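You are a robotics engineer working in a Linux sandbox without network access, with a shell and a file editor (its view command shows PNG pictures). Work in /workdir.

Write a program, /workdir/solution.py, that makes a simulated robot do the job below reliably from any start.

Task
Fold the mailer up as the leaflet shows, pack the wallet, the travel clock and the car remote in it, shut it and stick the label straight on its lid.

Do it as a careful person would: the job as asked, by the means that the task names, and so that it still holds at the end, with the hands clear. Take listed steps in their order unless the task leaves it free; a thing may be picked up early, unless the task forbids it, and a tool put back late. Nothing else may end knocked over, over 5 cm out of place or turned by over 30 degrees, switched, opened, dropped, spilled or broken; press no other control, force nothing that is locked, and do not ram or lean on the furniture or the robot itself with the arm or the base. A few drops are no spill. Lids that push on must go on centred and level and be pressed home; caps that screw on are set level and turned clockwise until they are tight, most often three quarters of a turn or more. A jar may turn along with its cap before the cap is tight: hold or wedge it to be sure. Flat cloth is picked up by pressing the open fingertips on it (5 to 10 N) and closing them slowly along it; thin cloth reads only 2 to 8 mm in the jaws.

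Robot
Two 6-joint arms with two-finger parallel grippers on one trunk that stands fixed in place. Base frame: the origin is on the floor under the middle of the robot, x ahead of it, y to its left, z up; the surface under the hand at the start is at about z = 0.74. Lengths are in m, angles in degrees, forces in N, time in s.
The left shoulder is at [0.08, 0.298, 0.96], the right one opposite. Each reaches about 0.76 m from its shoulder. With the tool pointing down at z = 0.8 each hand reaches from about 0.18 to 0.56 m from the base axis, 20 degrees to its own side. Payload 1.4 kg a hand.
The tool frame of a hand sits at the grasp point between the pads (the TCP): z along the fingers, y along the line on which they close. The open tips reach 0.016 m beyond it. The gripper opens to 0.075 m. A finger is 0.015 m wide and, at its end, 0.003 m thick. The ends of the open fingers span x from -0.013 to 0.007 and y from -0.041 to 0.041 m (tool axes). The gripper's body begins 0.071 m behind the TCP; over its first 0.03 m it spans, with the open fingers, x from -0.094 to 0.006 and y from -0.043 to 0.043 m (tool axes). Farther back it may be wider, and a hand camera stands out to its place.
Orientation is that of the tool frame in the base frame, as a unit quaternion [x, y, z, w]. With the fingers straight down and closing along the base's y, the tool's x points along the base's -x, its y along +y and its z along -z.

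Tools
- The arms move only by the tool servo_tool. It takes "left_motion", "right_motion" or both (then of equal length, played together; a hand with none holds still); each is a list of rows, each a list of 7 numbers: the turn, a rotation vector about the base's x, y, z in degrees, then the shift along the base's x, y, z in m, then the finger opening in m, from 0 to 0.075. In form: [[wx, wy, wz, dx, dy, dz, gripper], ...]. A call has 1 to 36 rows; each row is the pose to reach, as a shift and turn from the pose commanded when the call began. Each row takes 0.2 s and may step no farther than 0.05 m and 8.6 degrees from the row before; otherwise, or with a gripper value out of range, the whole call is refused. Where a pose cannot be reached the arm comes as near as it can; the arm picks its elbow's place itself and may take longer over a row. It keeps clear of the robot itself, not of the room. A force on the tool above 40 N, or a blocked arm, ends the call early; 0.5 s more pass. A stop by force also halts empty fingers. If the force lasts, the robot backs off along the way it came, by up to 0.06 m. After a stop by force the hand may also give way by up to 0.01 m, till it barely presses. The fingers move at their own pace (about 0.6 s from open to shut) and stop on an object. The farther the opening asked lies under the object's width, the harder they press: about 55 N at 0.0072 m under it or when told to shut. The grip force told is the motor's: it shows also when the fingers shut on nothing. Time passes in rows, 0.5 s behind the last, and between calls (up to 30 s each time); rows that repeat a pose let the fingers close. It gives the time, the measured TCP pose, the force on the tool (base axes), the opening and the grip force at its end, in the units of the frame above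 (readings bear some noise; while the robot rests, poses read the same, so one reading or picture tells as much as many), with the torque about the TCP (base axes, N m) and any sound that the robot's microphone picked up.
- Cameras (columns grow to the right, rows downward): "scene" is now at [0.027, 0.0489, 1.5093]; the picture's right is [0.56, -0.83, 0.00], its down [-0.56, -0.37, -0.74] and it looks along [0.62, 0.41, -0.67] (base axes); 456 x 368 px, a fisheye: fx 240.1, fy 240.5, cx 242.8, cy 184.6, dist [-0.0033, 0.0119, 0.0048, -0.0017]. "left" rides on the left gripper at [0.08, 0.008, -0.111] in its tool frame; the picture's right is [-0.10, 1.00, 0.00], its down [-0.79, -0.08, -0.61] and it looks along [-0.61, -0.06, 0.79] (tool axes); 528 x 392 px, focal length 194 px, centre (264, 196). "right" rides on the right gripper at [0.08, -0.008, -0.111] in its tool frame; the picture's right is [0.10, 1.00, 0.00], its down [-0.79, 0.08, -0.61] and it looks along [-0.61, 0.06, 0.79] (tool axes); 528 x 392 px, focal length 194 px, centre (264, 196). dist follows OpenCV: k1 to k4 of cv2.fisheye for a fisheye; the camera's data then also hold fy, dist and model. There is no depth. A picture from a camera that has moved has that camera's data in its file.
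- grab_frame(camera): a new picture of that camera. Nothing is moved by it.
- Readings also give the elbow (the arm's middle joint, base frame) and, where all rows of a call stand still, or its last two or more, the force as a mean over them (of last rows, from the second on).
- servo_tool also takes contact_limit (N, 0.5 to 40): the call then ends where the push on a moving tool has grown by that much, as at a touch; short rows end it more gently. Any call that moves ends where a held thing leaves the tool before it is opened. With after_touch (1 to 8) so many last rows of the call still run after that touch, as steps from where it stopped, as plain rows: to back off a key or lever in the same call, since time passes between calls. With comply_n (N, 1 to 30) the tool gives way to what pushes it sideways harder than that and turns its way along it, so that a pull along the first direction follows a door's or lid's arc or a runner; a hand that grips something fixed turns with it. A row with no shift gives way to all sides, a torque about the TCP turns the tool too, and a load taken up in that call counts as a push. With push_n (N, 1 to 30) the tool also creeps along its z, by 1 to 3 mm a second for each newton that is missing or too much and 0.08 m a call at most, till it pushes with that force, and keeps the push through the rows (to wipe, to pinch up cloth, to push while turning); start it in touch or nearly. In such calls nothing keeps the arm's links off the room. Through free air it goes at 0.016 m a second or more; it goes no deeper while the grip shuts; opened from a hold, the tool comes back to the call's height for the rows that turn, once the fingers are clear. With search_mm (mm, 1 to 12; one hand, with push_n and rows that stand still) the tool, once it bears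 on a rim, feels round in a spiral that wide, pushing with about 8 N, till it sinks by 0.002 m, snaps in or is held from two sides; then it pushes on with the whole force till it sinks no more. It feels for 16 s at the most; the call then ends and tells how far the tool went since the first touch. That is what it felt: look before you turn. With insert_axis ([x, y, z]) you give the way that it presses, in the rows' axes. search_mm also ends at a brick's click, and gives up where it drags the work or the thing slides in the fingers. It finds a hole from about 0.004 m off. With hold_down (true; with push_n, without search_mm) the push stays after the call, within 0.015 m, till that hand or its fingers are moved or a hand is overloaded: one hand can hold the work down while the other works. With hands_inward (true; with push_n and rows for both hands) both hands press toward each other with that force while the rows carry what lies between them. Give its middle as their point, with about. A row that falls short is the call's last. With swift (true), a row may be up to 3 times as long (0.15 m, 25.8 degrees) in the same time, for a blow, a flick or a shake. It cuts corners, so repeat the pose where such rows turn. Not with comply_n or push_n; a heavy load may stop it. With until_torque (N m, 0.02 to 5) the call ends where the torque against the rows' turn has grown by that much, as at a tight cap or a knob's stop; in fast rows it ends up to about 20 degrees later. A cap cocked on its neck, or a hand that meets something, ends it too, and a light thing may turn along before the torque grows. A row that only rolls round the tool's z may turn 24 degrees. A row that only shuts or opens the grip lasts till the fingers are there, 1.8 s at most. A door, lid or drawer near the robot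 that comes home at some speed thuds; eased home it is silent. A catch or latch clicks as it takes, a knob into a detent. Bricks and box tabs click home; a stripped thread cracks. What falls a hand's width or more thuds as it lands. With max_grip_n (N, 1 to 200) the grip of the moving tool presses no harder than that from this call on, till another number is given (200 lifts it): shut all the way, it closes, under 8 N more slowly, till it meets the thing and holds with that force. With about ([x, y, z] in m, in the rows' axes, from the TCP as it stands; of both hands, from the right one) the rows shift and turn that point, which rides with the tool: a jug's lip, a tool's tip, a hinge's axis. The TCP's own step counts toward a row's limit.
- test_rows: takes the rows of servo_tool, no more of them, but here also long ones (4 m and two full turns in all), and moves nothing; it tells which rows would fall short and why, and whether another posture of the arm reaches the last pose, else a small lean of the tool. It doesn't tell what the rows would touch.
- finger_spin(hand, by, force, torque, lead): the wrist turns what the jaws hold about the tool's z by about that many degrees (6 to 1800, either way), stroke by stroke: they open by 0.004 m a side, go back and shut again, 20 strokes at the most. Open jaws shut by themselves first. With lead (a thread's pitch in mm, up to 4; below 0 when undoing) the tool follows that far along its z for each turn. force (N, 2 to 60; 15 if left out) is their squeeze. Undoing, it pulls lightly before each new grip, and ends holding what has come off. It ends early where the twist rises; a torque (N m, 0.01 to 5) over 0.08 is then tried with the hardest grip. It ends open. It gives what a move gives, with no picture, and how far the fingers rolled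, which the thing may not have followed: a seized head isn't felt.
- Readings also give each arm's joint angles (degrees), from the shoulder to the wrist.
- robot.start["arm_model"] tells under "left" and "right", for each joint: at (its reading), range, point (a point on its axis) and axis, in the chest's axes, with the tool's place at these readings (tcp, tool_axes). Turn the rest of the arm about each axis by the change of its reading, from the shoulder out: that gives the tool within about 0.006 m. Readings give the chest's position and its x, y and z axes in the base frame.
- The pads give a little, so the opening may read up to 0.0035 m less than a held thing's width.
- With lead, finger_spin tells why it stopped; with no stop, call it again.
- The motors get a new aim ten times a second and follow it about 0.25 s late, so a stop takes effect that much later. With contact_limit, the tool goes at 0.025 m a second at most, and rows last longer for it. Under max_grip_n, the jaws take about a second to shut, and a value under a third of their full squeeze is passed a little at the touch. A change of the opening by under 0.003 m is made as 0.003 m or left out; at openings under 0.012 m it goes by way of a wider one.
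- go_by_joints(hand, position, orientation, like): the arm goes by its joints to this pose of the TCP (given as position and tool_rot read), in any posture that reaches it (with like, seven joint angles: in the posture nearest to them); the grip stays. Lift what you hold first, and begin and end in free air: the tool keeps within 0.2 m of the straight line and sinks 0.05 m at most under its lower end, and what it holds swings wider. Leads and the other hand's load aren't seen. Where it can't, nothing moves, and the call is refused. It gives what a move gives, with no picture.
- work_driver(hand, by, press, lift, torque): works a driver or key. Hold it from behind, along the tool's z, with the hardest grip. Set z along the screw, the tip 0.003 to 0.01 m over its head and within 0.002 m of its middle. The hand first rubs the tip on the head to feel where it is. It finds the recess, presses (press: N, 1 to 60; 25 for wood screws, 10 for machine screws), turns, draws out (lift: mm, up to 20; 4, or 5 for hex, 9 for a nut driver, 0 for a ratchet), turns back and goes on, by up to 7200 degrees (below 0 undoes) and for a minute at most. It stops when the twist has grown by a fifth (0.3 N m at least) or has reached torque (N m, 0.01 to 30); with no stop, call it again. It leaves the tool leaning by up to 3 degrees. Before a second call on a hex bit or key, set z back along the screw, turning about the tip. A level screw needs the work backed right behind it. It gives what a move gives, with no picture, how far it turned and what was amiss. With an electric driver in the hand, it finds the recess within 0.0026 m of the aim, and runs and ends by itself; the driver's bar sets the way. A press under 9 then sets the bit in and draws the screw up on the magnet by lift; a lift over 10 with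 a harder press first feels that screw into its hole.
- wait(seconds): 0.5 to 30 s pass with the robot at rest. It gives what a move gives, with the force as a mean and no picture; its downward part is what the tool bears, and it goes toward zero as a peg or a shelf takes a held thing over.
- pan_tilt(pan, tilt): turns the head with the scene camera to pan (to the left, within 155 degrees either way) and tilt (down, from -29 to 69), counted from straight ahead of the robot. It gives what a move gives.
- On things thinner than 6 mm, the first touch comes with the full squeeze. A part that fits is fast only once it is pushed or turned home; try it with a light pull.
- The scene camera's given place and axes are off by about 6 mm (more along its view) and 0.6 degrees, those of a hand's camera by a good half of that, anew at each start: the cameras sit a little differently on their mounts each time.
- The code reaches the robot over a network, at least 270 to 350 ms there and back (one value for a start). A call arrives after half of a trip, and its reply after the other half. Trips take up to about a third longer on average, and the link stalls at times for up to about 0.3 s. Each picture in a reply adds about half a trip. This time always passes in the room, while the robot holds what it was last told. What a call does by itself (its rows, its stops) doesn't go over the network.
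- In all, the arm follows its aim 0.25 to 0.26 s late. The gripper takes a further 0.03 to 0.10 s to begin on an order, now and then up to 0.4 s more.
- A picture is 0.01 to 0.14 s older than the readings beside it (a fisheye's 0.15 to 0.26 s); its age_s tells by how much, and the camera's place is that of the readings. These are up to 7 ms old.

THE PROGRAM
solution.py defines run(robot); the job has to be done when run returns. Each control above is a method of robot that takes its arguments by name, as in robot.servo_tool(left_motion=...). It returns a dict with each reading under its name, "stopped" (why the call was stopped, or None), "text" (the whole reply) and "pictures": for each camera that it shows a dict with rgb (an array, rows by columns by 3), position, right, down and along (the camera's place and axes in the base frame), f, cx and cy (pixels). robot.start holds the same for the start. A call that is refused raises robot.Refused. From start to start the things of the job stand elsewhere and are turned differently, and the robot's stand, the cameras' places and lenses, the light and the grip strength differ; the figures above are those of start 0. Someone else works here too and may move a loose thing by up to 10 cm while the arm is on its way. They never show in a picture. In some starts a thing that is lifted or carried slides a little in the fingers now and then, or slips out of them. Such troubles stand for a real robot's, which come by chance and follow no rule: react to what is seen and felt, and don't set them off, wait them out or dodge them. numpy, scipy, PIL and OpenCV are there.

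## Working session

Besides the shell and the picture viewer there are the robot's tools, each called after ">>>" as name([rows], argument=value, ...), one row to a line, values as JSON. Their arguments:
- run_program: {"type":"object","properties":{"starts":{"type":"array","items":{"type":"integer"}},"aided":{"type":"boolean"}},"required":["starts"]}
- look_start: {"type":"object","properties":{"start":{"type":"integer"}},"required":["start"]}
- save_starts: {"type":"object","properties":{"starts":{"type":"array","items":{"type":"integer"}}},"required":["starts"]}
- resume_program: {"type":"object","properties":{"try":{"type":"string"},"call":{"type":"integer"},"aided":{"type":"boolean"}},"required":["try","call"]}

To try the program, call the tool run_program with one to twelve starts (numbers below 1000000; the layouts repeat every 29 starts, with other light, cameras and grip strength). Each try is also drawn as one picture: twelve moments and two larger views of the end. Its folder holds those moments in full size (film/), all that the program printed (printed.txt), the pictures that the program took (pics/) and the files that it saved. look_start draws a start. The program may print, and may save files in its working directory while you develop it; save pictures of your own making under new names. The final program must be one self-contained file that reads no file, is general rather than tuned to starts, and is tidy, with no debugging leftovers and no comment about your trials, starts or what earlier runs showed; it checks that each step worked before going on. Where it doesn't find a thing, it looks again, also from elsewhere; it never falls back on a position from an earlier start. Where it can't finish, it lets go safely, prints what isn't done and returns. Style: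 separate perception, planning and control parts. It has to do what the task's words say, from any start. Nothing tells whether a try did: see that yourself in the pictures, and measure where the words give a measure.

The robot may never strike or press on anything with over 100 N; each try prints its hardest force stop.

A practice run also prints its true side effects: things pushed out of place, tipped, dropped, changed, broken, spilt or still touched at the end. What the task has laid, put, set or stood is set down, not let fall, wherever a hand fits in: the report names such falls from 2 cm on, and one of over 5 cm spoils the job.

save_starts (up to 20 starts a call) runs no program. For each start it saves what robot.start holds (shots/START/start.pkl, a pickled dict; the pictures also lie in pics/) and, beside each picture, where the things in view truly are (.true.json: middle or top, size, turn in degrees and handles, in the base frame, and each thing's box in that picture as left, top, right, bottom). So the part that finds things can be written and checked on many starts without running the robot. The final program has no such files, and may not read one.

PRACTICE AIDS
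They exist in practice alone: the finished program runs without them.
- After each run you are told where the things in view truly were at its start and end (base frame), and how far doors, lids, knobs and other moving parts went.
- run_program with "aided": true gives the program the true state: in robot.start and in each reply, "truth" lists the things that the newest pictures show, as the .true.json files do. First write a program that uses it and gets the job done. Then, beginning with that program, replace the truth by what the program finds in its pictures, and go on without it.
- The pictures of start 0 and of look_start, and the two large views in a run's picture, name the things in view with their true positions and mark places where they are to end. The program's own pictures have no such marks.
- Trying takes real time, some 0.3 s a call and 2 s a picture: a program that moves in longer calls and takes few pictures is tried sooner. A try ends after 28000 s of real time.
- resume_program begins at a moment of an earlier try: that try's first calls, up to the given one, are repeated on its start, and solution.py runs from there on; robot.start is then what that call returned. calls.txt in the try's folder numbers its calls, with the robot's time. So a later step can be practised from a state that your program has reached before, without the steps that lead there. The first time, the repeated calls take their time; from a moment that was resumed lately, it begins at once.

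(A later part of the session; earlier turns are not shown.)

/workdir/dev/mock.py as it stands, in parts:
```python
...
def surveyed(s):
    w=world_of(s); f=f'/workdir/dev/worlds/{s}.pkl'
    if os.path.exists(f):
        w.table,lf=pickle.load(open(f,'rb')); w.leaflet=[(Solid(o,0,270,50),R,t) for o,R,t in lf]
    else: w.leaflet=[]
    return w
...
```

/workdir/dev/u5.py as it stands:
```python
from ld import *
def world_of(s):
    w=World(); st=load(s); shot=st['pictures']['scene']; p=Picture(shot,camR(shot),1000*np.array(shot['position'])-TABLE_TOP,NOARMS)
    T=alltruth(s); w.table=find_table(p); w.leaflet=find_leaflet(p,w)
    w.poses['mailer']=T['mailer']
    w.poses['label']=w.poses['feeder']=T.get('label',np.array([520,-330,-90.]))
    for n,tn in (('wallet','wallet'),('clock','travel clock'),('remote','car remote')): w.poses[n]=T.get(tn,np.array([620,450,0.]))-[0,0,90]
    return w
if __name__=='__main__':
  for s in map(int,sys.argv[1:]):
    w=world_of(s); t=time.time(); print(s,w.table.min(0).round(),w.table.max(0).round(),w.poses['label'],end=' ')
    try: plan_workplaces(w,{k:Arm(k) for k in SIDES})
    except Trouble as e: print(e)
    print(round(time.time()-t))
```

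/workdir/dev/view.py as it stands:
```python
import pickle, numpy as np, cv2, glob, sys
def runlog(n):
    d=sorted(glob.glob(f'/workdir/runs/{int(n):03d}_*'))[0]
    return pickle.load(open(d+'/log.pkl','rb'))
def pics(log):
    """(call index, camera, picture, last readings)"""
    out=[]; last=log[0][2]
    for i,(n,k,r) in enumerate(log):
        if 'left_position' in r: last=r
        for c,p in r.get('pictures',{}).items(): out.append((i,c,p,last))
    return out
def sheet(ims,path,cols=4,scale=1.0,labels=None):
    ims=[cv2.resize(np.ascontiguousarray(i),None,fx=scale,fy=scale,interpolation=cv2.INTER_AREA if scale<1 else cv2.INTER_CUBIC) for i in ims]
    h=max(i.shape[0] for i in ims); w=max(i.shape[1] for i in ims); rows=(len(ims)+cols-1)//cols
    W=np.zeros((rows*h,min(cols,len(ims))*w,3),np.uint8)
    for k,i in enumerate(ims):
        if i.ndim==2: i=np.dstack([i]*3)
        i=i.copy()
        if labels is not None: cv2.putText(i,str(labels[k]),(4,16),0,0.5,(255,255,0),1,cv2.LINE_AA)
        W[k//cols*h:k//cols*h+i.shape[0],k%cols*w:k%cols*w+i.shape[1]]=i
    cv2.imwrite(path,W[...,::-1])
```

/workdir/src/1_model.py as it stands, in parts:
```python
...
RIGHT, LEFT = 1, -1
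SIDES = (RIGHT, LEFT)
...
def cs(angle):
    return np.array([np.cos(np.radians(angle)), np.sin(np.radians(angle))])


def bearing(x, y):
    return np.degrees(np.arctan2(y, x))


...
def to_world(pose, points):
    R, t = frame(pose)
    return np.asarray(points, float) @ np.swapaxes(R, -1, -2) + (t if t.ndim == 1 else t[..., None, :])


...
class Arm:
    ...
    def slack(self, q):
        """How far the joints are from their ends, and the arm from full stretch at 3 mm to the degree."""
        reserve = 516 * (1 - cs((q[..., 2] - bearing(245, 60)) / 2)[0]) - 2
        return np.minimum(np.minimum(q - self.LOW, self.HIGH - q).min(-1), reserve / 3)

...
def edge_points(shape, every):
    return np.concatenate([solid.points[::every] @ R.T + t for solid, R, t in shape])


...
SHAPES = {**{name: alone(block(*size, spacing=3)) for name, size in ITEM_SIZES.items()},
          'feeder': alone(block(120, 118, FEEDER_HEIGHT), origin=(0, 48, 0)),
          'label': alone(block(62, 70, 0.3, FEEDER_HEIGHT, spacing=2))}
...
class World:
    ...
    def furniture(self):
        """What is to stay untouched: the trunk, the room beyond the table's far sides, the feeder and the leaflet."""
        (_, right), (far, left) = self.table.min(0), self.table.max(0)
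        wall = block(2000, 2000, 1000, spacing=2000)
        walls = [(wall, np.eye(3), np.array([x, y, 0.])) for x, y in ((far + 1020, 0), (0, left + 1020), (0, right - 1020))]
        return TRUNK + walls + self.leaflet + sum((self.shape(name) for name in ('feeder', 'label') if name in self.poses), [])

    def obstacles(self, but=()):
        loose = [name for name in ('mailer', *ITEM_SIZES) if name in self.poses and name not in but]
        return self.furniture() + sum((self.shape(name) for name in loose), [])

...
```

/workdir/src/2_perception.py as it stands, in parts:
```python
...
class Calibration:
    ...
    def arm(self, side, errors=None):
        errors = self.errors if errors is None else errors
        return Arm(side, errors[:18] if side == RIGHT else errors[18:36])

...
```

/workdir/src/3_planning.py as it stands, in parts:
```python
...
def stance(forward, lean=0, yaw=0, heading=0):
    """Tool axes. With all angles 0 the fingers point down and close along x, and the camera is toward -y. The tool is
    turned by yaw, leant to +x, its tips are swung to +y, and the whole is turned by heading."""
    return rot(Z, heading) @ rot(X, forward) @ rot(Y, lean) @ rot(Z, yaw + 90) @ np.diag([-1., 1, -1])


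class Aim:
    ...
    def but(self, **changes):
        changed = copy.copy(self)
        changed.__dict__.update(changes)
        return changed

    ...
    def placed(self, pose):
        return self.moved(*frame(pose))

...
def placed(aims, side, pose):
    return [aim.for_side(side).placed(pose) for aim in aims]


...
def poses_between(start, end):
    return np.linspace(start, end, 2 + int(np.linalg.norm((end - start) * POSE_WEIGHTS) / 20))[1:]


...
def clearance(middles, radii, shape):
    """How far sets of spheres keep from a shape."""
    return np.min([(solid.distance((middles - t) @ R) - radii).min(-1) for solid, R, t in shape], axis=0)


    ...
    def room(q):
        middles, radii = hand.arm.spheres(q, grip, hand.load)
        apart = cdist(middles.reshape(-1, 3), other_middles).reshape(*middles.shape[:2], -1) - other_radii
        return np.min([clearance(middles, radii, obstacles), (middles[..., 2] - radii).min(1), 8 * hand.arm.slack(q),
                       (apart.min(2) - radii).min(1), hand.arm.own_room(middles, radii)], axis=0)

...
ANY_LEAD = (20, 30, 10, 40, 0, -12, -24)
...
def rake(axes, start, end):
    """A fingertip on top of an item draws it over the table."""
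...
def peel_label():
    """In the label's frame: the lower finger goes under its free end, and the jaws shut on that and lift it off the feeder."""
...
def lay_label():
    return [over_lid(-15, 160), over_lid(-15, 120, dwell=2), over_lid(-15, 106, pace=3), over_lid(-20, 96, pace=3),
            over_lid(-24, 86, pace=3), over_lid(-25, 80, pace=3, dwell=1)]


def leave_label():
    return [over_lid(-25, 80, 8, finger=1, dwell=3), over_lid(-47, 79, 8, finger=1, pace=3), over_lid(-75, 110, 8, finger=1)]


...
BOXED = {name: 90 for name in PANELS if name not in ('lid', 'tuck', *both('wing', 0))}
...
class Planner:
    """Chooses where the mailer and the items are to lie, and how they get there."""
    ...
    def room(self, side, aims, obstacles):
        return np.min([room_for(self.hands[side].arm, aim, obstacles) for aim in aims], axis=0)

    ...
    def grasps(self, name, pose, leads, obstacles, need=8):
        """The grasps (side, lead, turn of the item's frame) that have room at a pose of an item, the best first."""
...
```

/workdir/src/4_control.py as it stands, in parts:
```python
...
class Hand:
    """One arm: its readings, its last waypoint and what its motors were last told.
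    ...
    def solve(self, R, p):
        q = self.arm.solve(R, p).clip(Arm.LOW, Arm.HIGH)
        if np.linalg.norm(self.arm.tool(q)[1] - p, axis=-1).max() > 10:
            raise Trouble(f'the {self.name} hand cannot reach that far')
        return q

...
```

```bash
cd /workdir && cat > /tmp/q.py <<'EOF'
import sys; sys.path.insert(0,'/workdir/dev')
from ld import *
import mock
np.set_printoptions(suppress=True,precision=0,linewidth=200)
H={s:Hand(s) for s in SIDES}
for s in range(29):
    w=mock.surveyed(s); P=Planner(w,H); lab=w.poses['label']; obs=[o for o in w.furniture()][:-2]
    out=[]
    for fw in (34,42,50,58,66):
        aims=[a.but(axes=stance(fw,0,90)) for a in peel_label()]
        out.append(P.room(RIGHT,placed(aims,RIGHT,lab),obs))
    print(s,lab,np.array(out),'rem',w.poses['remote'] if s in(4,10,13,16,24,27) else '')
EOF
cd dev; python /tmp/q.py 2>&1 | cut -c1-300; cd ..; python - <<'EOF'
import cv2,glob,numpy as np
ims=[cv2.imread(glob.glob(f'/workdir/runs/*_start{s}/pics/*scene*.png')[-1]) if glob.glob(f'/workdir/runs/*_start{s}/pics/*scene*.png') else None for s in (10,22,13,16)]
print([None if i is None else i.shape for i in ims])
cv2.imwrite('/workdir/v/a.png',np.vstack([np.hstack([cv2.resize(i[20:260],None,fx=1.5,fy=1.5) for i in ims[k:k+2]]) for k in (0,2)]))
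EOF
```

```text
0 [ 441. -235.  -90.] [66. 66. 55. 35. -0.] rem 
1 [ 351. -435.  -96.] [  32.   15.   -7.  -25. -133.] rem 
2 [ 463. -438.  -96.] [57. 58. 60. 42.  9.] rem 
3 [ 325. -467. -105.] [  33.   10.  -13.  -31. -179.] rem 
4 [ 574. -280. -111.] [57. 58. 58. 57. 55.] rem [ 625. -164. -238.]
5 [ 393. -440.  -80.] [-31. -34. -35. -32. -24.] rem 
6 [ 580. -202. -108.] [55. 56. 56. 55. 54.] rem 
7 [ 514. -169.  -53.] [27. 28. 32. 38. 46.] rem 
8 [ 647. -343.  -76.] [37. 40. 43. 49. 54.] rem 
9 [ 698. -304.  -85.] [42. 50. 51. 51. 50.] rem 
10 [ 423. -480.  -55.] [-153. -166. -179. -181. -185.] rem [ 628. -186.   34.]
11 [ 376. -354. -106.] [ 52.  29.   8.  -8. -59.] rem 
12 [ 522. -246.  -95.] [62. 62. 62. 61. 58.] rem 
13 [ 496. -341.  -71.] [12. 13. 17. 23. 32.] rem [733. -82. -82.]
14 [ 518. -360.  -98.] [63. 63. 63. 61. 43.] rem 
15 [ 510. -266.  -85.] [64. 64. 63. 62. 35.] rem 
16 [ 551. -308.  -91.] [61. 62. 62. 60. 57.] rem [751. -89.  28.]
17 [ 537. -186. -105.] [58. 59. 59. 58. 56.] rem 
18 [ 378. -280.  -89.] [ 47.  23.   1. -16. -98.] rem 
19 [ 394. -334.  -87.] [  49.   24.    1.  -17. -116.] rem 
20 [ 564. -142. -106.] [53. 55. 55. 54. 53.] rem 
21 [ 574. -328.  -94.] [60. 61. 60. 59. 57.] rem 
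22 [ 571. -322.  -54.] [-41. -39. -34. -25. -10.] rem 
23 [ 469. -274.  -67.] [32. 32. 35. 35. 11.] rem 
24 [ 609. -213. -125.] [24. 45. 49. 49. 48.] rem [569. -93. -38.]
25 [ 455. -386.  -92.] [66. 66. 47. 28. -7.] rem 
26 [ 520. -330.  -90.] [63. 64. 63. 61. 38.] rem 
27 [ 583. -244. -101.] [57. 58. 58. 57. 55.] rem [ 663.  -64. -229.]
28 [ 542. -422. -120.] [60. 60. 60. 59. 57.] rem 
[None, None, None, None]Traceback (most recent call last):
  File "<stdin>", line 4, in <module>
TypeError: 'NoneType' object is not subscriptable
```

View /workdir/v/a.png

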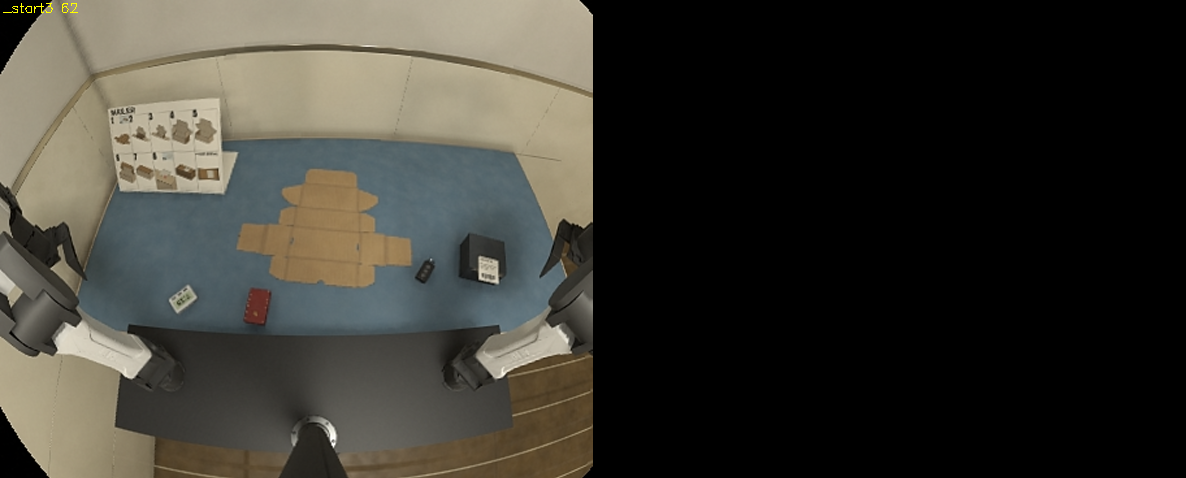

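```bash
cd /workdir && cat > /tmp/q.py <<'EOF'
import sys; sys.path.insert(0,'/workdir/dev')
from ld import *
import mock
np.set_printoptions(suppress=True,precision=0,linewidth=200)
H={s:Hand(s) for s in SIDES}
for s in (1,3,5,10,13,22,7,18):
    w=mock.surveyed(s); P=Planner(w,H); lab=w.poses['label']; obs=[o for o in w.furniture()][:-2]
    print(s,lab,*[np.array([P.room(RIGHT,placed([a.but(axes=stance(fw,le,90)) for a in peel_label()],RIGHT,lab),obs) for le in (24,12,0,-12,-24,-36,-48,-60)]) for fw in (36,42)])
print('lay',np.array([P.room(RIGHT,placed([a.but(axes=stance(58,le,90)) for a in lay_label()+leave_label()],RIGHT,np.array([410,15,-90.])),obs) for le in (24,12,0,-12,-24,-36,-48,-60)]))
for s in (13,16):
    w=mock.surveyed(s); P=Planner(w,H); w.poses['mailer']=np.array([425,35,-90.]); w.folds.update(BOXED); start=w.poses['remote']; obstacles=w.obstacles(but=('remote',))
    for side in SIDES:
        heading=bearing(*(start[:2]-H[side].arm.base[:2])); end=start-np.r_[140*cs(heading),0]
        print(s,side,'grasps',len(P.grasps('remote',end,ANY_LEAD,obstacles,14)),'way',clearance(to_world(poses_between(start,end)[1:], edge_points(SHAPES['remote'], 4)),0,obstacles).min())
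        for lead in (42,52,62,70):
            print('  ',lead,np.array([P.room(side,rake(stance(lead,0,yaw,heading-90),start,end),w.furniture()) for yaw in (0,90,-90)]),np.array([H[side].arm.slack(H[side].arm.solve(*rake(stance(lead,0,yaw,heading-90),start,end)[1].tool)) for yaw in (0,90,-90)]))
EOF
cd dev; python /tmp/q.py 2>&1 | cut -c1-300
```

```text
1 [ 351. -435.  -96.] [-55.  -8.  32.  26.  32.  47.  62.  58.] [-65. -12.  15.   9.  16.  34.  47.  54.]
3 [ 325. -467. -105.] [-49.  -0.  27.  23.  31.  44.  50.  57.] [-59.  -5.  10.   6.  15.  28.  34.  43.]
5 [ 393. -440.  -80.] [-113.  -70.  -32.   -1.   23.   38.   42.   53.] [-127.  -77.  -34.   -1.   24.   26.   31.   42.]
10 [ 423. -480.  -55.] [-171. -184. -156. -124.  -94.  -70.  -54.  -47.] [-153. -185. -166. -126.  -90.  -62.  -43.  -34.]
13 [ 496. -341.  -71.] [-50. -15.  12.  33.  49.  61.  58.  54.] [-55. -15.  13.  35.  51.  61.  58.  53.]
22 [ 571. -322.  -54.] [-106.  -70.  -41.  -19.   -3.    6.   10.    7.] [-114.  -72.  -39.  -15.    1.   12.   16.   15.]
7 [ 514. -169.  -53.] [-27.   4.  27.  45.  59.  59.  56.  51.] [-29.   4.  28.  46.  60.  59.  56.  51.]
18 [ 378. -280.  -89.] [36. 33. 41. 58. 65. 62. 57. 50.] [18. 15. 23. 42. 56. 62. 58. 50.]
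lay [  19.   18.   19.   25.   29.  -53. -106. -143.]
13 1 grasps 0 way 100.39245561712161
   42 [-1. -1. -1.] [-0. -0. -0.]
   52 [ 1. 13. 12.] [0. 8. 8.]
   62 [30.  6. 12.] [10. 15. 15.]
   70 [35.  6. 12.] [15. 17. 17.]
13 -1 grasps 0 way 99.71101385120721
   42 [-1. -1. -1.] [-0. -0. -0.]
   52 [-1. -1. -1.] [-0. -0. -0.]
   62 [-1. -1. -1.] [-0. -0. -0.]
   70 [-1. -1. -1.] [-0. -0. -0.]
16 1 grasps 0 way 81.26172017647363
   42 [-1. -1. -1.] [-0. -0. -0.]
   52 [-1. -0. -3.] [-0.  3.  3.]
   62 [ 15. -12.  -7.] [ 5. 10. 10.]
   70 [32. -6. -9.] [11. 12. 12.]
16 -1 grasps 0 way 122.53086489505642
   42 [-1. -1. -1.] [-0. -0. -0.]
   52 [-1. -1. -1.] [-0. -0. -0.]
   62 [-1. -1. -1.] [-0. -0. -0.]
   70 [-1. -1. -1.] [-0. -0. -0.]
```

```bash
cd /workdir; wc -l src/*.py; cat src/3_planning.py
```

```text
   340 src/1_model.py
   459 src/2_perception.py
   765 src/3_planning.py
   248 src/4_control.py
   486 src/5_job.py
  2298 total


# ======================================================================================================================
# Planning
# ======================================================================================================================

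def stance(forward, lean=0, yaw=0, heading=0):
    """Tool axes. With all angles 0 the fingers point down and close along x, and the camera is toward -y. The tool is
    turned by yaw, leant to +x, its tips are swung to +y, and the whole is turned by heading."""
    return rot(Z, heading) @ rot(X, forward) @ rot(Y, lean) @ rot(Z, yaw + 90) @ np.diag([-1., 1, -1])


class Aim:
    """A waypoint of a hand: where a point of the tool is to be, the tool's axes, the opening and the force to exert.

    The tool's point lies between the tips, or on the inner face of finger 1 or -1, edge toward the camera and depth
    behind the tips. The way to it is made at pace mm a row, and it is held for dwell rows. Where a waypoint has a
    stay, the force is corrected till the point is really there, and kept up for so many seconds.
    """

    def __init__(self, point, axes, grip=0, force=(0, 0, 0), finger=0, edge=0, depth=0, torque=(0, 0, 0), pace=10, dwell=0):
        self.point, self.axes, self.grip = np.array(point, float), axes, grip
        self.force, self.torque = np.array(force, float), np.array(torque, float)
        self.at = np.array([edge, finger * grip / 2, 16 - depth], float)
        self.pace, self.dwell, self.stay = pace, dwell, 0

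    def but(self, **changes):
        changed = copy.copy(self)
        changed.__dict__.update(changes)
        return changed

    def shifted(self, shift, **changes):
        return self.but(point=self.point + shift, **changes)

    def for_side(self, side):
        """The same waypoint for the right hand, and its mirror image for the left."""
        mirror, swap = np.array([side, 1, 1]), np.array([1, side, 1])
        return self.but(point=mirror * self.point, axes=mirror[:, None] * self.axes * swap, at=swap * self.at,
                        force=mirror * self.force, torque=side * mirror * self.torque)

    def moved(self, R, t):
        return self.but(point=apply(R, self.point) + t, axes=R @ self.axes, force=apply(R, self.force),
                        torque=apply(R, self.torque))

    def placed(self, pose):
        return self.moved(*frame(pose))

    def drawn_back(self, distance, **changes):
        return self.shifted(-distance * self.axes[..., 2], **changes)

    @property
    def tool(self):
        return self.axes, self.point - apply(self.axes, self.at)


def placed(aims, side, pose):
    return [aim.for_side(side).placed(pose) for aim in aims]


def pose_change(start, end):
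    change = np.array(end, float) - start
    change[..., 2] = wrap(change[..., 2])
    return change


def poses_between(start, end):
    return np.linspace(start, end, 2 + int(np.linalg.norm((end - start) * POSE_WEIGHTS) / 20))[1:]


def parked(side):
    return Aim((200, -500 * side, 265), stance(12, 0, 10 * side, -90 - 50 * side), 75, dwell=2)


def sweep(make, start, stop, step=5, pace=10, dwell=0):
    """The waypoints that a function makes for evenly spaced values."""
    values = np.linspace(start, stop, int(np.ceil(abs(stop - start) / step)) + 1)
    return [make(value).but(pace=pace, dwell=dwell * (value == stop)) for value in values]


def overfold(make, start, peak, pace, stay=2):
    """The waypoints that push a fold to a peak past its place, as it springs back, and give its crease time to set."""
    *way, last = sweep(make, start, peak, pace=pace, dwell=3)
    return [*way, last.but(stay=stay)]


# ---- Room and routes -------------------------------------------------------------------------------------------------

def clearance(middles, radii, shape):
    """How far sets of spheres keep from a shape."""
    return np.min([(solid.distance((middles - t) @ R) - radii).min(-1) for solid, R, t in shape], axis=0)


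def room_for(arm, aim, obstacles):
    """The room (mm) that waypoints leave to the obstacles and to the ends of the arm's joints."""
    q = arm.solve(*aim.tool)
    pushed = q + arm.GIVE * arm.torques(arm.links(q), aim.point, aim.force, aim.torque)
    spheres = arm.spheres(q, aim.grip)
    return np.min([3 * arm.slack(q), 3 * arm.slack(pushed), clearance(*spheres, obstacles), arm.own_room(*spheres)], axis=0)


def find_route(start, goal, samples, room, weights, margin):
    """The shortest way over sample points on which room() keeps a margin, or what it has near the two ends."""
    ends = np.array([start, goal], float)
    allowed = np.minimum(room(ends) - 2, margin)

    def free(points):
        return room(points) >= np.minimum(margin, (allowed + 0.12 * cdist(points * weights, ends * weights)).min(1))

    def passable(a, b):
        return free(np.linspace(a, b, 3 + int(np.linalg.norm((b - a) * weights) / 12))).all()

    if passable(*ends):
        return ends
    nodes = np.vstack([ends, samples[free(samples)]])
    lengths = cdist(nodes * weights, nodes * weights) + 250
    checked = set()
    for _ in range(600):
        _, previous = dijkstra(lengths, indices=1, return_predecessors=True)
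        if previous[0] < 0:
            break
        route = [0]
        while route[-1] != 1:
            route.append(previous[route[-1]])
        for a, b in zip(route, route[1:]):
            if (a, b) not in checked and not passable(nodes[a], nodes[b]):
                lengths[a, b] = lengths[b, a] = np.inf
                break
            checked.add((a, b))
        else:
            return nodes[route]
    return None


def arm_route(hand, goal, grip, obstacles, other):
    """Joint angles by way of which a hand gets to a goal, clear of the obstacles, the table and the other arm."""
    other_middles, other_radii = other.spheres()

    def room(q):
        middles, radii = hand.arm.spheres(q, grip, hand.load)
        apart = cdist(middles.reshape(-1, 3), other_middles).reshape(*middles.shape[:2], -1) - other_radii
        return np.min([clearance(middles, radii, obstacles), (middles[..., 2] - radii).min(1), 8 * hand.arm.slack(q),
                       (apart.min(2) - radii).min(1), hand.arm.own_room(middles, radii)], axis=0)

    random = np.random.default_rng(0)
    for margin, scatter in ((22, 14), (14, 22), (8, 10), (3, 18)):
        share = np.clip(random.uniform(-0.3, 1.3, (400, 1)), 0, 1)
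        samples = hand.q + share * (goal - hand.q) + random.normal(0, scatter, (400, 6)) * random.uniform(0.3, 1.3, (400, 1))
        route = find_route(hand.q, goal, samples, room, np.array([7, 7, 6, 3.5, 3.5, 1.5]), margin)
        if route is not None:
            return route
    raise Trouble('a hand finds no free way')


# ---- Manoeuvres ------------------------------------------------------------------------------------------------------
# Each is a list of waypoints in the mailer's frame, written for the right hand. It begins in free air. A hold ends
# holding and is left by running it backward; the others end in free air.

def drag(side, points):
    """In the world's frame: a fingertip presses on the blank and goes through points, and on for what it loses."""
    ways = unit(np.diff(points, axis=0, prepend=points[:1]))
    aims = [Aim(point + [0, 0, BOARD], stance(ramp(x, [230, 450, 620], [-10, 10, 40]), 18 * side, side * ramp(x, [230, 330], [50, 0]), -90),
                force=3.5 * way - [0, 0, 5], pace=12) for point, x, way in zip(points, points[:, 0], ways)]
    down, up = aims[0].but(force=np.zeros(3)), aims[-1].shifted(6 * ways[-1], force=np.zeros(3))
    return [down.shifted((0, 0, 40)), down, *aims, aims[-1].shifted(8 * ways[-1], dwell=2), up.but(force=aims[0].force), up,
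            up.shifted((0, 0, 40))]


def hold_far_outer_wall(press=16):
    def down(z):
        return Aim((-142, 10, z), stance(10, 35), edge=5)

    return [down(50), down(3), down(3).but(force=np.array([-3., 0, -press]), dwell=1)]


def prise_inner_wall(push=8):
    """A fingertip bears on the cut edge of the flat inner wall and takes it up by friction."""
    def edge(x, z, inward=0, down=0, **timing):
        return Aim((x, -22, z), stance(10, 10), 25, (-inward, 0, -down), finger=-1, edge=5, **timing)

    def arc(angle, radius=70.2, effort=1):
        c, s = cs(angle)
        along, across = effort * ramp(angle, [30, 70], [push, 4]), effort * min(1.7, 0.16 * angle)
        return Aim((176 + radius * c, -22, 0.5 + radius * s), stance(10, 10 + 0.1 * angle), 25,
                   (-along * c - across * s, 0, across * c - along * s), finger=-1, edge=5)

    return [edge(256, 60), edge(256, 10), edge(256, 1), edge(256, 1, 0, 1.5, dwell=1), edge(249, 0, 2, 1.5, pace=3),
            edge(246, 0, 4, 3, pace=3, dwell=1), edge(246, 0, push, 3, dwell=4),
            *sweep(arc, 4, 40, 4, pace=4), *sweep(arc, 45, 100, pace=6, dwell=3),
            arc(100, effort=0), arc(100, 95, 0), Aim((215, -22, 115), stance(10, 10), 25, pace=15)]


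def on_inner_wall(angle, forward=0, grip=0, radius=48, press=0, tilt=0, shift=(0, 0, 0), **timing):
    """The jaws round the inner wall, with the base tilted about its front (tilt > 0) or back hinge."""
    c, s = cs(angle)
    hinge, T = np.array([0, -49 if tilt > 0 else 49, 1.5]), rot(X, tilt)
    point = T @ ([175 + radius * c, 0, 2 + radius * s] - hinge) + hinge + shift
    return Aim(point, T @ rot(Y, 90 - angle) @ stance(forward), grip, (0, 0, -press), depth=16, **timing)


def hold_inner_wall(angle, upright=90, press=2):
    steep = min(angle + 14, upright - 2)
    return [on_inner_wall(steep, grip=50, radius=110), on_inner_wall(steep, grip=50, dwell=2), on_inner_wall(steep, dwell=4),
            *sweep(lambda a: on_inner_wall(a, press=2), steep + 2, upright), on_inner_wall(upright, press=press, dwell=1)]


ANCHORED = 72                                                 # the inner wall's angle as it holds the blank down
TILTS = {'front': (80, -18, 1.0), 'back': (-75, 55, 1.2)}     # the tilt, the hands' lead and the slide per degree


def regrip_inner_wall(before, after):
    return [on_inner_wall(90, before, dwell=1), on_inner_wall(90, before, 12, dwell=2),
            on_inner_wall(90, after, 12, dwell=2), on_inner_wall(90, after, dwell=3)]


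def tilt_base(wall):
    """Both hands tip the base over a long wall's hinge, which breaks that crease."""
    peak, lead, slide = TILTS[wall]

    def at(tilt, press):
        return on_inner_wall(90, lead, press=press, tilt=tilt, shift=(0, slide * tilt, 0))

    return [at(0, 0), *sweep(lambda t: at(t, 5), peak / 16, peak, dwell=3), *sweep(lambda t: at(t, 2), peak * 15 / 16, 0)]


def push_front_wall(angle, peak, x=-50):
    """The shut fingertips push the front wall over from behind."""
    def at(a, effort=1, off=0):
        c, s = cs(a)
        force = effort * ramp(a, [40, 80, 145], [0.5, 3, 3.5])
        if a < 90:
            return Aim((x, -52 - 72 * c - 1.5 * s - off, 72 * s - 13.5), stance(18, 15, 90), force=(0, force, 0))
        return Aim((x, -49 - 57 * c - 4.5 * s, 1.5 + 57 * s - 3 * c), stance(18, 15, 90), force=(0, force * s, force * c))

    first = at(angle, 0, 15)
    return [first.shifted((0, 0, 85 - first.point[2])), first, at(angle, 0), *overfold(at, angle + 5, peak, 6, 6),
            *sweep(lambda a: at(a, 0), peak - 5, 70, 10), Aim((x, -90, 130), stance(18, 15, 90), pace=20)]


def push_back_wall(angle, peak):
    """One finger, reaching in from the side behind the lid, pushes lid and back wall over."""
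    def at(a, effort=1, x=62, off=0):
        c, s = cs(a)
        normal = np.array([0, -s, c])
        along = stance(ramp(a, [35, 90, 130, 155], [40, 0, 5, -8]), ramp(a, [35, 90, 145], [55, 55, 35]))[:, 2]
        closing = np.array([0, -cs(min(a, 135))[1], cs(min(a, 135))[0]])
        closing = unit(closing - along * (along @ closing))
        gap = 1.5 + off + (83 - x) * max(0, -along @ normal) / abs(along[0])
        return Aim(np.array([x, 49 + 192 * c, 1.5 + 192 * s]) - gap * normal, np.stack([np.cross(closing, along), closing, along], 1),
                   50, effort * ramp(a, [35, 80, 145], [0.3, 1.2, 1.3]) * normal, finger=-1)

    return [at(angle, 0, 125, 16), at(angle, 0, off=16), at(angle, 0), *overfold(at, angle + 5, peak, 12, 10),
            *sweep(lambda a: at(a, 0), peak - 5, 80, pace=15), at(80, 0, off=20), at(80, 0, 170, 20).but(pace=20)]


def hold_front_wall(angle, press=16):
    """The jaws come down wide and well to the front, as the wrist would otherwise land on the tuck flap."""
    def at(a, grip, up=0, down=0, **timing):
        (c, s), out = cs(a), max(grip / 2 - 13, 0)
        return Aim((38 + up / 2, -49 - (32 + up) * c - out * s, 1.5 + (32 + up) * s - out * c), rot(X, 90 - a) @ stance(0, 28, 90),
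                   grip, (0, 0, -down), **timing)

    return [at(angle, 64, 110, pace=20), at(angle, 64, dwell=1), at(angle, 26, dwell=2), at(angle, 0, dwell=3),
            at(90, 0, down=min(press, 4)), at(90, 0, down=press, dwell=1)]


def shut_tips():
    depth = np.arange(0, 50, 1.5)
    front, back = np.interp(depth, [0, 56], [-7, -52]), np.interp(depth, [0, 76], [6, 10])
    thickness = np.interp(depth, [0, 20, 40, 55], [3, 7, 12, 18])
    return np.concatenate([np.stack([x, k * thickness, -depth], 1) for x in (front, back, (front + back) / 2) for k in (1, -1)])


def behind_panel(name, folds, spot, axes, force=0., off=0., inward=0.):
    """The shut fingers just touching a panel's outer face near a spot of the flat blank."""
    R, t = panel_frames(folds)[name]
    skin = shut_tips() @ axes.T @ R
    outline = np.float32(PANELS[name].solid.outline)
    over = np.array([cv2.pointPolygonTest(outline, tuple(map(float, p)), False) > 0 for p in skin[:, :2] + spot])
    over[0] = True
    return Aim(R @ [*spot, -skin[over, 2].max() - off] + t, axes, force=force * R[:, 2] - inward * R[:, 0])


def fold_front_ear(peak):
    """The shut fingers push the ear round from behind, while the other hand holds its wall."""
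    def at(a, effort=1, up=38, off=0):
        axes = stance(*(ramp(a, [0, 60, 150], ys) for ys in ([28, 32, 25], [30, 30, 52], [-45, -45, -25])))
        return behind_panel('right front ear', {'front': 90, 'right front ear': a}, (132, -49 - up), axes,
                            effort * ramp(a, [0, 15, 150], [0, 1.8, 2.8]), off)

    return [at(0, up=100, off=15), at(0, off=12), *overfold(at, 5, peak, 5), *sweep(lambda a: at(a, 0), peak - 8, 70, 10),
            at(70, 0, up=100, off=10)]


def fold_back_ear(peak):
    """The same under the lid's wing."""
    def at(a, effort=1, off=0):
        heading, lean, yaw = (ramp(a, [0, 60, 150], ys) for ys in ([5, -62, -73], [50, 50, 37], [14, 15, 0]))
        return behind_panel('right back ear', {'back': 90, 'right back ear': a}, (128, 94), stance(0, lean, yaw, heading),
                            effort * ramp(a, [0, 15, 150], [0, 2, 2.8]), off)
< truncated lines 307-513 >
...ose, pace=20)]


def rake(axes, start, end):
    """A fingertip on top of an item draws it over the table."""
    top = Aim((*start[:2], 16), axes)
    pull = 2 * unit(np.r_[end[:2] - start[:2], 0])
    there = top.shifted(np.r_[end[:2] - start[:2], 0])
    return [top.shifted((0, 0, 35)), top, top.but(force=np.array([0, 0, -5.]), dwell=1), there.but(force=pull - [0, 0, 5], dwell=1),
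            there, there.shifted((0, 0, 40))]


def peel_label():
    """In the label's frame: the lower finger goes under its free end, and the jaws shut on that and lift it off the feeder."""
    def at(y, up, grip=0, **timing):
        return Aim((0, y, FEEDER_HEIGHT + up), stance(42, 0, 90), grip, finger=1, **timing)

    return [at(-61, 45, 44, dwell=2), at(-46, -14, 44), at(-36, -14, 36, pace=5), at(-27, -13, 30, pace=4, dwell=2),
            at(-24, -6, 20, dwell=2), at(-21, 1, 12, dwell=2), at(-20, 5, dwell=3), at(-16, 25, pace=3), at(-16, 40, pace=3),
            at(-24, 80, pace=5)]


LABEL_SPOT = 15
LID_TOP = 74
LABEL_LOAD = np.array([[0, 0, 40, 42.]])


def over_lid(y, z, grip=0, **how):
    return Aim((LABEL_SPOT, y, z), stance(58, 0, 90), grip, **how)


def lay_label():
    return [over_lid(-15, 160), over_lid(-15, 120, dwell=2), over_lid(-15, 106, pace=3), over_lid(-20, 96, pace=3),
            over_lid(-24, 86, pace=3), over_lid(-25, 80, pace=3, dwell=1)]


def leave_label():
    return [over_lid(-25, 80, 8, finger=1, dwell=3), over_lid(-47, 79, 8, finger=1, pace=3), over_lid(-75, 110, 8, finger=1)]


def dab(x, y, press):
    at = Aim((x, y, LID_TOP), stance(0, 35, 90))
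    return [at.shifted((0, 0, 25), pace=15), at, at.but(force=np.array([0., 0, -press]), dwell=2)]


def press_label():
    """In the label's frame: dabs all over it, row by row from the end that lies down first."""
    aims = []
    for row, y in enumerate((27, 14, 0, -14, -27)):
        for x in (22, 0, -22)[::(-1) ** row]:
            over, down, pressed = dab(x, y, 10)
            aims += [down.shifted((0, 0, 10)), down, pressed, down, down.shifted((0, 0, 10))]
    return [aims[0].shifted((0, 0, 25)), *aims, over]


# ---- Where the work is done ------------------------------------------------------------------------------------------

USUAL_PLACE = np.array([410., 35, -90])
POSE_WEIGHTS = np.array([1, 1, 4])
Stage = namedtuple('Stage', 'outline rests waypoints')


def both(name, angle):
    return {part(side, name): angle for side in SIDES}


BOXED = {name: 90 for name in PANELS if name not in ('lid', 'tuck', *both('wing', 0))}


def landmarks(aims, spacing=22):
    """A few waypoints that stand for many: the outermost first, till every other one is near one of them."""
    marks = np.array([np.r_[aim.tool[1], 90 * aim.axes.ravel(), 2 * aim.force, aim.grip / 2] for aim in aims])
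    chosen = [np.linalg.norm(marks - marks.mean(0), axis=1).argmax()]
    while (apart := cdist(marks, marks[chosen]).min(1)).max() > spacing:
        chosen.append(apart.argmax())
    return [aims[n] for n in chosen]


def work_stages():
    """For each stage: points on the mailer's edges, the points that the table has to bear and the hands' waypoints."""
    def by(sides, *manoeuvres):
        return [(side, aim.for_side(side)) for aim in landmarks(sum(manoeuvres, [])) for side in sides]

    def stage(folds, rests, waypoints):
        return Stage(edge_points(mailer_shape(folds), 6), np.c_[rectangle(*rests), np.zeros(4)], waypoints)

    base, hold, raised = (-98, 98, -49, 49), hold_inner_wall(47), both('inner', 47)
    front = by(SIDES, hold_front_wall(80))
    stages = {'prise': stage({}, (-256, 256, -47, 47), by(SIDES, hold_far_outer_wall(), prise_inner_wall(), hold)),
              'front': stage(raised, (-95, 95, -66, 120), by(SIDES, hold, tilt_base('front'))),
              'back': stage({**raised, 'front': 35}, (-95, 95, -30, 120), by(SIDES, hold, tilt_base('back'))),
              'walls': stage({**raised, 'front': 30, 'back': 25}, base, by([RIGHT], hold_inner_wall(47, ANCHORED, 12)) + by(SIDES, hold)
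                             + by([LEFT], push_front_wall(35, 148), push_back_wall(30, 146)) + front)}
    for side in SIDES:
        stages[NAME[side]] = stage({**raised, 'front': 80, 'back': 80}, base, front + by([-side], hold_tuck(78, 5, 9)) + by(
            [side], fold_back_ear(150), fold_front_ear(145), push_lid_back(87, 5), hoist_side(47), roll_side(), *press_roll(33), leave_roll()))
    packing = [(side, aim) for name, side in zip(PACKING, (RIGHT, LEFT, LEFT)) for aim in put_in_box(name, PACKING[name][2][0])]
    stages['pack'] = stage(BOXED, base, packing + front)
    stages['shut'] = stage(BOXED, base, by(SIDES, hold_tuck(87, -2), fold_wing(160)) + by([LEFT], hold_wing(87), dab(0, 22, 8)) + front
                           + by([RIGHT], crease_tuck(), fold_tuck(), lower_lid(), press_lid_home(), lay_label(), leave_label()))
    return stages


class Planner:
    """Chooses where the mailer and the items are to lie, and how they get there."""

    HUB = np.array([[0., 35, 0]])       # the point of the flat blank round which the fingers press to move it

    def __init__(self, world, hands):
        self.world, self.hands = world, hands
        self.stages = work_stages()
        self.places = {}

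    def room(self, side, aims, obstacles):
        return np.min([room_for(self.hands[side].arm, aim, obstacles) for aim in aims], axis=0)

    def stage_room(self, name, poses):
        stage, furniture = self.stages[name], self.world.furniture()
        room = np.minimum(clearance(to_world(poses, stage.outline), 0, furniture),
                          2 * self.world.inside_table(to_world(poses, stage.rests)).min(1))
        for side, aim in stage.waypoints:
            live = room > 0
            if live.any():
                room[live] = np.minimum(room[live], self.room(side, [aim.placed(poses[live])], furniture))
        return room.clip(max=24)

    def plan_places(self):
        """The mailer stays where it is from stage to stage, as long as that leaves room."""
        grid = np.array(list(itertools.product(range(335, 480, 15), range(-85, 240, 20), range(-114, -65, 8))), float)
        place = USUAL_PLACE
        for name in self.stages:
            if self.stage_room(name, place[None])[0] < 16:
                room = self.stage_room(name, grid)
                if room.max() <= 0:
                    raise Trouble('there is no room to work on the table')
                ways = cdist(grid * POSE_WEIGHTS, [place * POSE_WEIGHTS, USUAL_PLACE * POSE_WEIGHTS]).sum(1)
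                place = grid[np.argmax(np.where(room > 0, room - 0.02 * ways, -np.inf))]
            self.places[name] = place

    def is_placed(self, name):
        """Whether the mailer lies near enough to its place for a stage."""
        poses = np.array([self.world.poses['mailer'], self.places[name]])
        here, there = self.stage_room(name, poses)
        return here > max(min(there - 6, 10), 0) and np.linalg.norm(pose_change(*poses) * POSE_WEIGHTS) < 45

    def blank_route(self):
        """Closely spaced poses by which the flat blank gets to its first place."""
        start, furniture, outline = self.world.poses['mailer'], self.world.furniture(), self.stages['prise'].outline

        def room(poses):
            hub = to_world(poses, self.HUB)[:, 0]
            return np.min([clearance(to_world(poses, outline), 0, furniture), self.world.inside_table(hub) - 50,
                           540 - hub[:, 0], hub[:, 0] - 240, 260 - np.abs(hub[:, 1])], axis=0)

        change, random = pose_change(start, self.places['prise']), np.random.default_rng(0)
        for margin, extra in itertools.product((20, 8), (0, -360 * np.sign(change[2]))):
            goal = start + change + [0, 0, extra]
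            samples = start + random.uniform(0, 1, (300, 1)) * (goal - start) + random.normal(0, (70, 70, 15), (300, 3))
            route = find_route(start, goal, samples, room, POSE_WEIGHTS, margin)
            if route is not None:
                return np.vstack([start, *(poses_between(a, b) for a, b in zip(route, route[1:]))])
        raise Trouble('the blank cannot be brought to where it is to be folded')

    def drag_stroke(self, route):
        """The waypoints by which two fingertips take the blank along as much of a route as they can, and its pose then."""
        route = route[np.maximum.accumulate(np.abs(route[:, 2] - route[0, 2])) < 66]
        across = np.r_[cs(-90 - (route[:, 2].min() + route[:, 2].max()) / 2), 0]
        plans, furniture = {}, self.world.furniture()
        for side in SIDES:
            choices = [drag(side, to_world(route, self.HUB + radius * side * across)[:, 0]) for radius in (120, 100, 80)]
            plans[side] = max(choices, key=lambda aims: min(self.room(side, aims, furniture), 10))
        return plans, route[-1]

    def work_space(self, names, route):
        """Spheres that cover what the mailer and the hands take up low over the table in some stages and on a route."""
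        clouds = [to_world(self.places[name], self.stages[name].outline) for name in names]
        clouds += [to_world(pose, self.stages['prise'].outline) for pose in route]
        balls = [np.c_[np.vstack(clouds), np.full(sum(map(len, clouds)), 10.)]]
        for name in names:
            for side, aim in self.stages[name].waypoints:
                arm = self.hands[side].arm
                balls.append(np.column_stack(arm.spheres(arm.solve(*aim.placed(self.places[name]).tool), aim.grip)))
        balls = np.vstack(balls)
        balls = balls[balls[:, 2] - balls[:, 3] < 35]
        return balls[:, :3], balls[:, 3]

    def grasps(self, name, pose, leads, obstacles, need=8):
        """The grasps (side, lead, turn of the item's frame) that have room at a pose of an item, the best first."""
        found = []
        for side, (rank, lead), turn in itertools.product(SIDES, enumerate(leads), (0, 180)):
            room = self.room(side, take_up(grasp(name, lead).placed(pose + [0, 0, turn])), obstacles)
            if room > need:
                facing = cs(pose[2] + turn + 90) @ unit(pose[:2] - self.hands[side].arm.base[:2])
                found.append((min(room, 25) - rank + 6 * facing - side * pose[1] / 40, side, lead, turn))
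        return [choice[1:] for choice in sorted(found, reverse=True)]

    def resting_place(self, name, side, lead, turn, space):
        """The nearest pose out of the way at which a grasp can set an item down, and from which it can be packed."""
        world, base = self.world, self.hands[side].arm.base
        poses = np.array([(x, y, bearing(x - base[0], y - base[1]) - 90 + twist)
                          for x in range(220, 600, 25) for y in -side * np.arange(100, 700, 25) for twist in (0, -30, 30)])
        others, box = world.obstacles(but=(name, 'mailer')), moved(mailer_shape(BOXED), *frame(self.places['pack']))
        room = np.min([self.room(side, take_up(grasp(name, PACKING[name][2][0]).placed(poses)), others + box) - 12,
                       self.room(side, take_up(grasp(name, lead).placed(poses)), others),
                       clearance(to_world(poses, edge_points(SHAPES[name], 4)), 0, others) - 30, world.inside_table(poses) - 60], axis=0)
        poses = poses[room > 10]
        order = np.argsort(np.linalg.norm(pose_change(world.poses[name] + [0, 0, turn], poses) * [1, 1, 0.7], axis=1))
        for margin in (45, 22):
            for pose in poses[order]:
                if clearance(*space, world.shape(name, pose)) > margin:
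                    return pose
        return None

    def raking(self, name):
        """The hand and the waypoints that draw an item to where the jaws can take it, and its pose then."""
        start, obstacles = self.world.poses[name], self.world.obstacles(but=(name,))
        side = min(SIDES, key=lambda side: np.linalg.norm(start[:2] - self.hands[side].arm.base[:2]))
        heading = bearing(*(start[:2] - self.hands[side].arm.base[:2]))
        for margin, distance, swerve in itertools.product((10, -20), range(70, 280, 35), (0, -25, 25, -50, 50, -90, 90, 180)):
            end = start - np.r_[distance * cs(heading + swerve), 0]
            way = to_world(poses_between(start, end)[1:], edge_points(SHAPES[name], 4))
            if (clearance(way, 0, obstacles).min() < margin or self.world.inside_table(end) < 60
                    or not self.grasps(name, end, ANY_LEAD, obstacles, 14)):
                continue
            for lead, yaw in itertools.product((15, 0, 30, 42, 52, 62), (0, 90, -90)):
                aims = rake(stance(lead, 0, yaw, heading - 90), start, end)
                if (lead < 50 or yaw) and self.room(side, aims, self.world.furniture()) > 5:
                    return side, aims, end
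        raise Trouble(f'the {name} is out of reach')

    def calibration_views(self, side, count=8):
        """Views of the flat blank that between them tell most about an arm's errors, in a handy order."""
        arm, random = self.hands[side].arm, np.random.default_rng(1)
        spots = to_world(self.world.poses['mailer'], random.uniform((-70, -30, 0), (70, 110, 0), (600, 3)))
        forward, lean, yaw, height = random.uniform((-20, -25, -60, 130), (45, 50, 130, 230), (600, 4)).T
        axes = stance(forward, side * lean, side * yaw, -90)
        sight = axes @ [-0.2, 0, 0.98]
        points = spots + sight * (height / sight[:, 2])[:, None] - axes @ [50, 0, 0]
        views = [Aim((*point[:2], z), R, 75, depth=16, dwell=2) for point, z, R in zip(points, height, axes)]
        batch = views[0].but(point=np.array([view.point for view in views]), axes=axes)
        usable = np.flatnonzero((self.room(side, [batch], self.world.obstacles()) > 25) & (sight[:, 2] < -0.6))
        q = arm.solve(*batch.tool)
        R, p = arm.camera(q[usable])
        nudged = [Arm(side, errors) for errors in np.diag(Calibration.ARM_SPREAD)]
        slopes = np.stack([np.hstack([5 * turn_between(R, R1), p1 - p])
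                           for R1, p1 in (other.camera(q[usable] + other.offsets) for other in nudged)], -1)
        gains, known, chosen = np.swapaxes(slopes, 1, 2) @ slopes, np.eye(18), []
        for _ in range(min(count, len(usable))):
            best = np.linalg.slogdet(known + gains)[1].argmax()
            known, gains[best] = known + gains[best], 0
            chosen.append(usable[best])
        tour = [min(chosen, key=lambda n: sight[n, 2])] if chosen else []
        while len(tour) < len(chosen):
            tour.append(min((n for n in chosen if n not in tour), key=lambda n: np.abs(q[n] - q[tour[-1]]).max()))
        return [views[n] for n in tour]

    def watch_point(self, side):
        pose, obstacles = self.world.poses['mailer'], self.world.obstacles()
        pose = np.r_[pose[:2], np.clip(wrap(pose[2] + 90), -15, 15) - 90]
        return next((aim for aim in placed(watch_points(), side, pose) if self.room(side, [aim], obstacles) > 12), parked(side))
```

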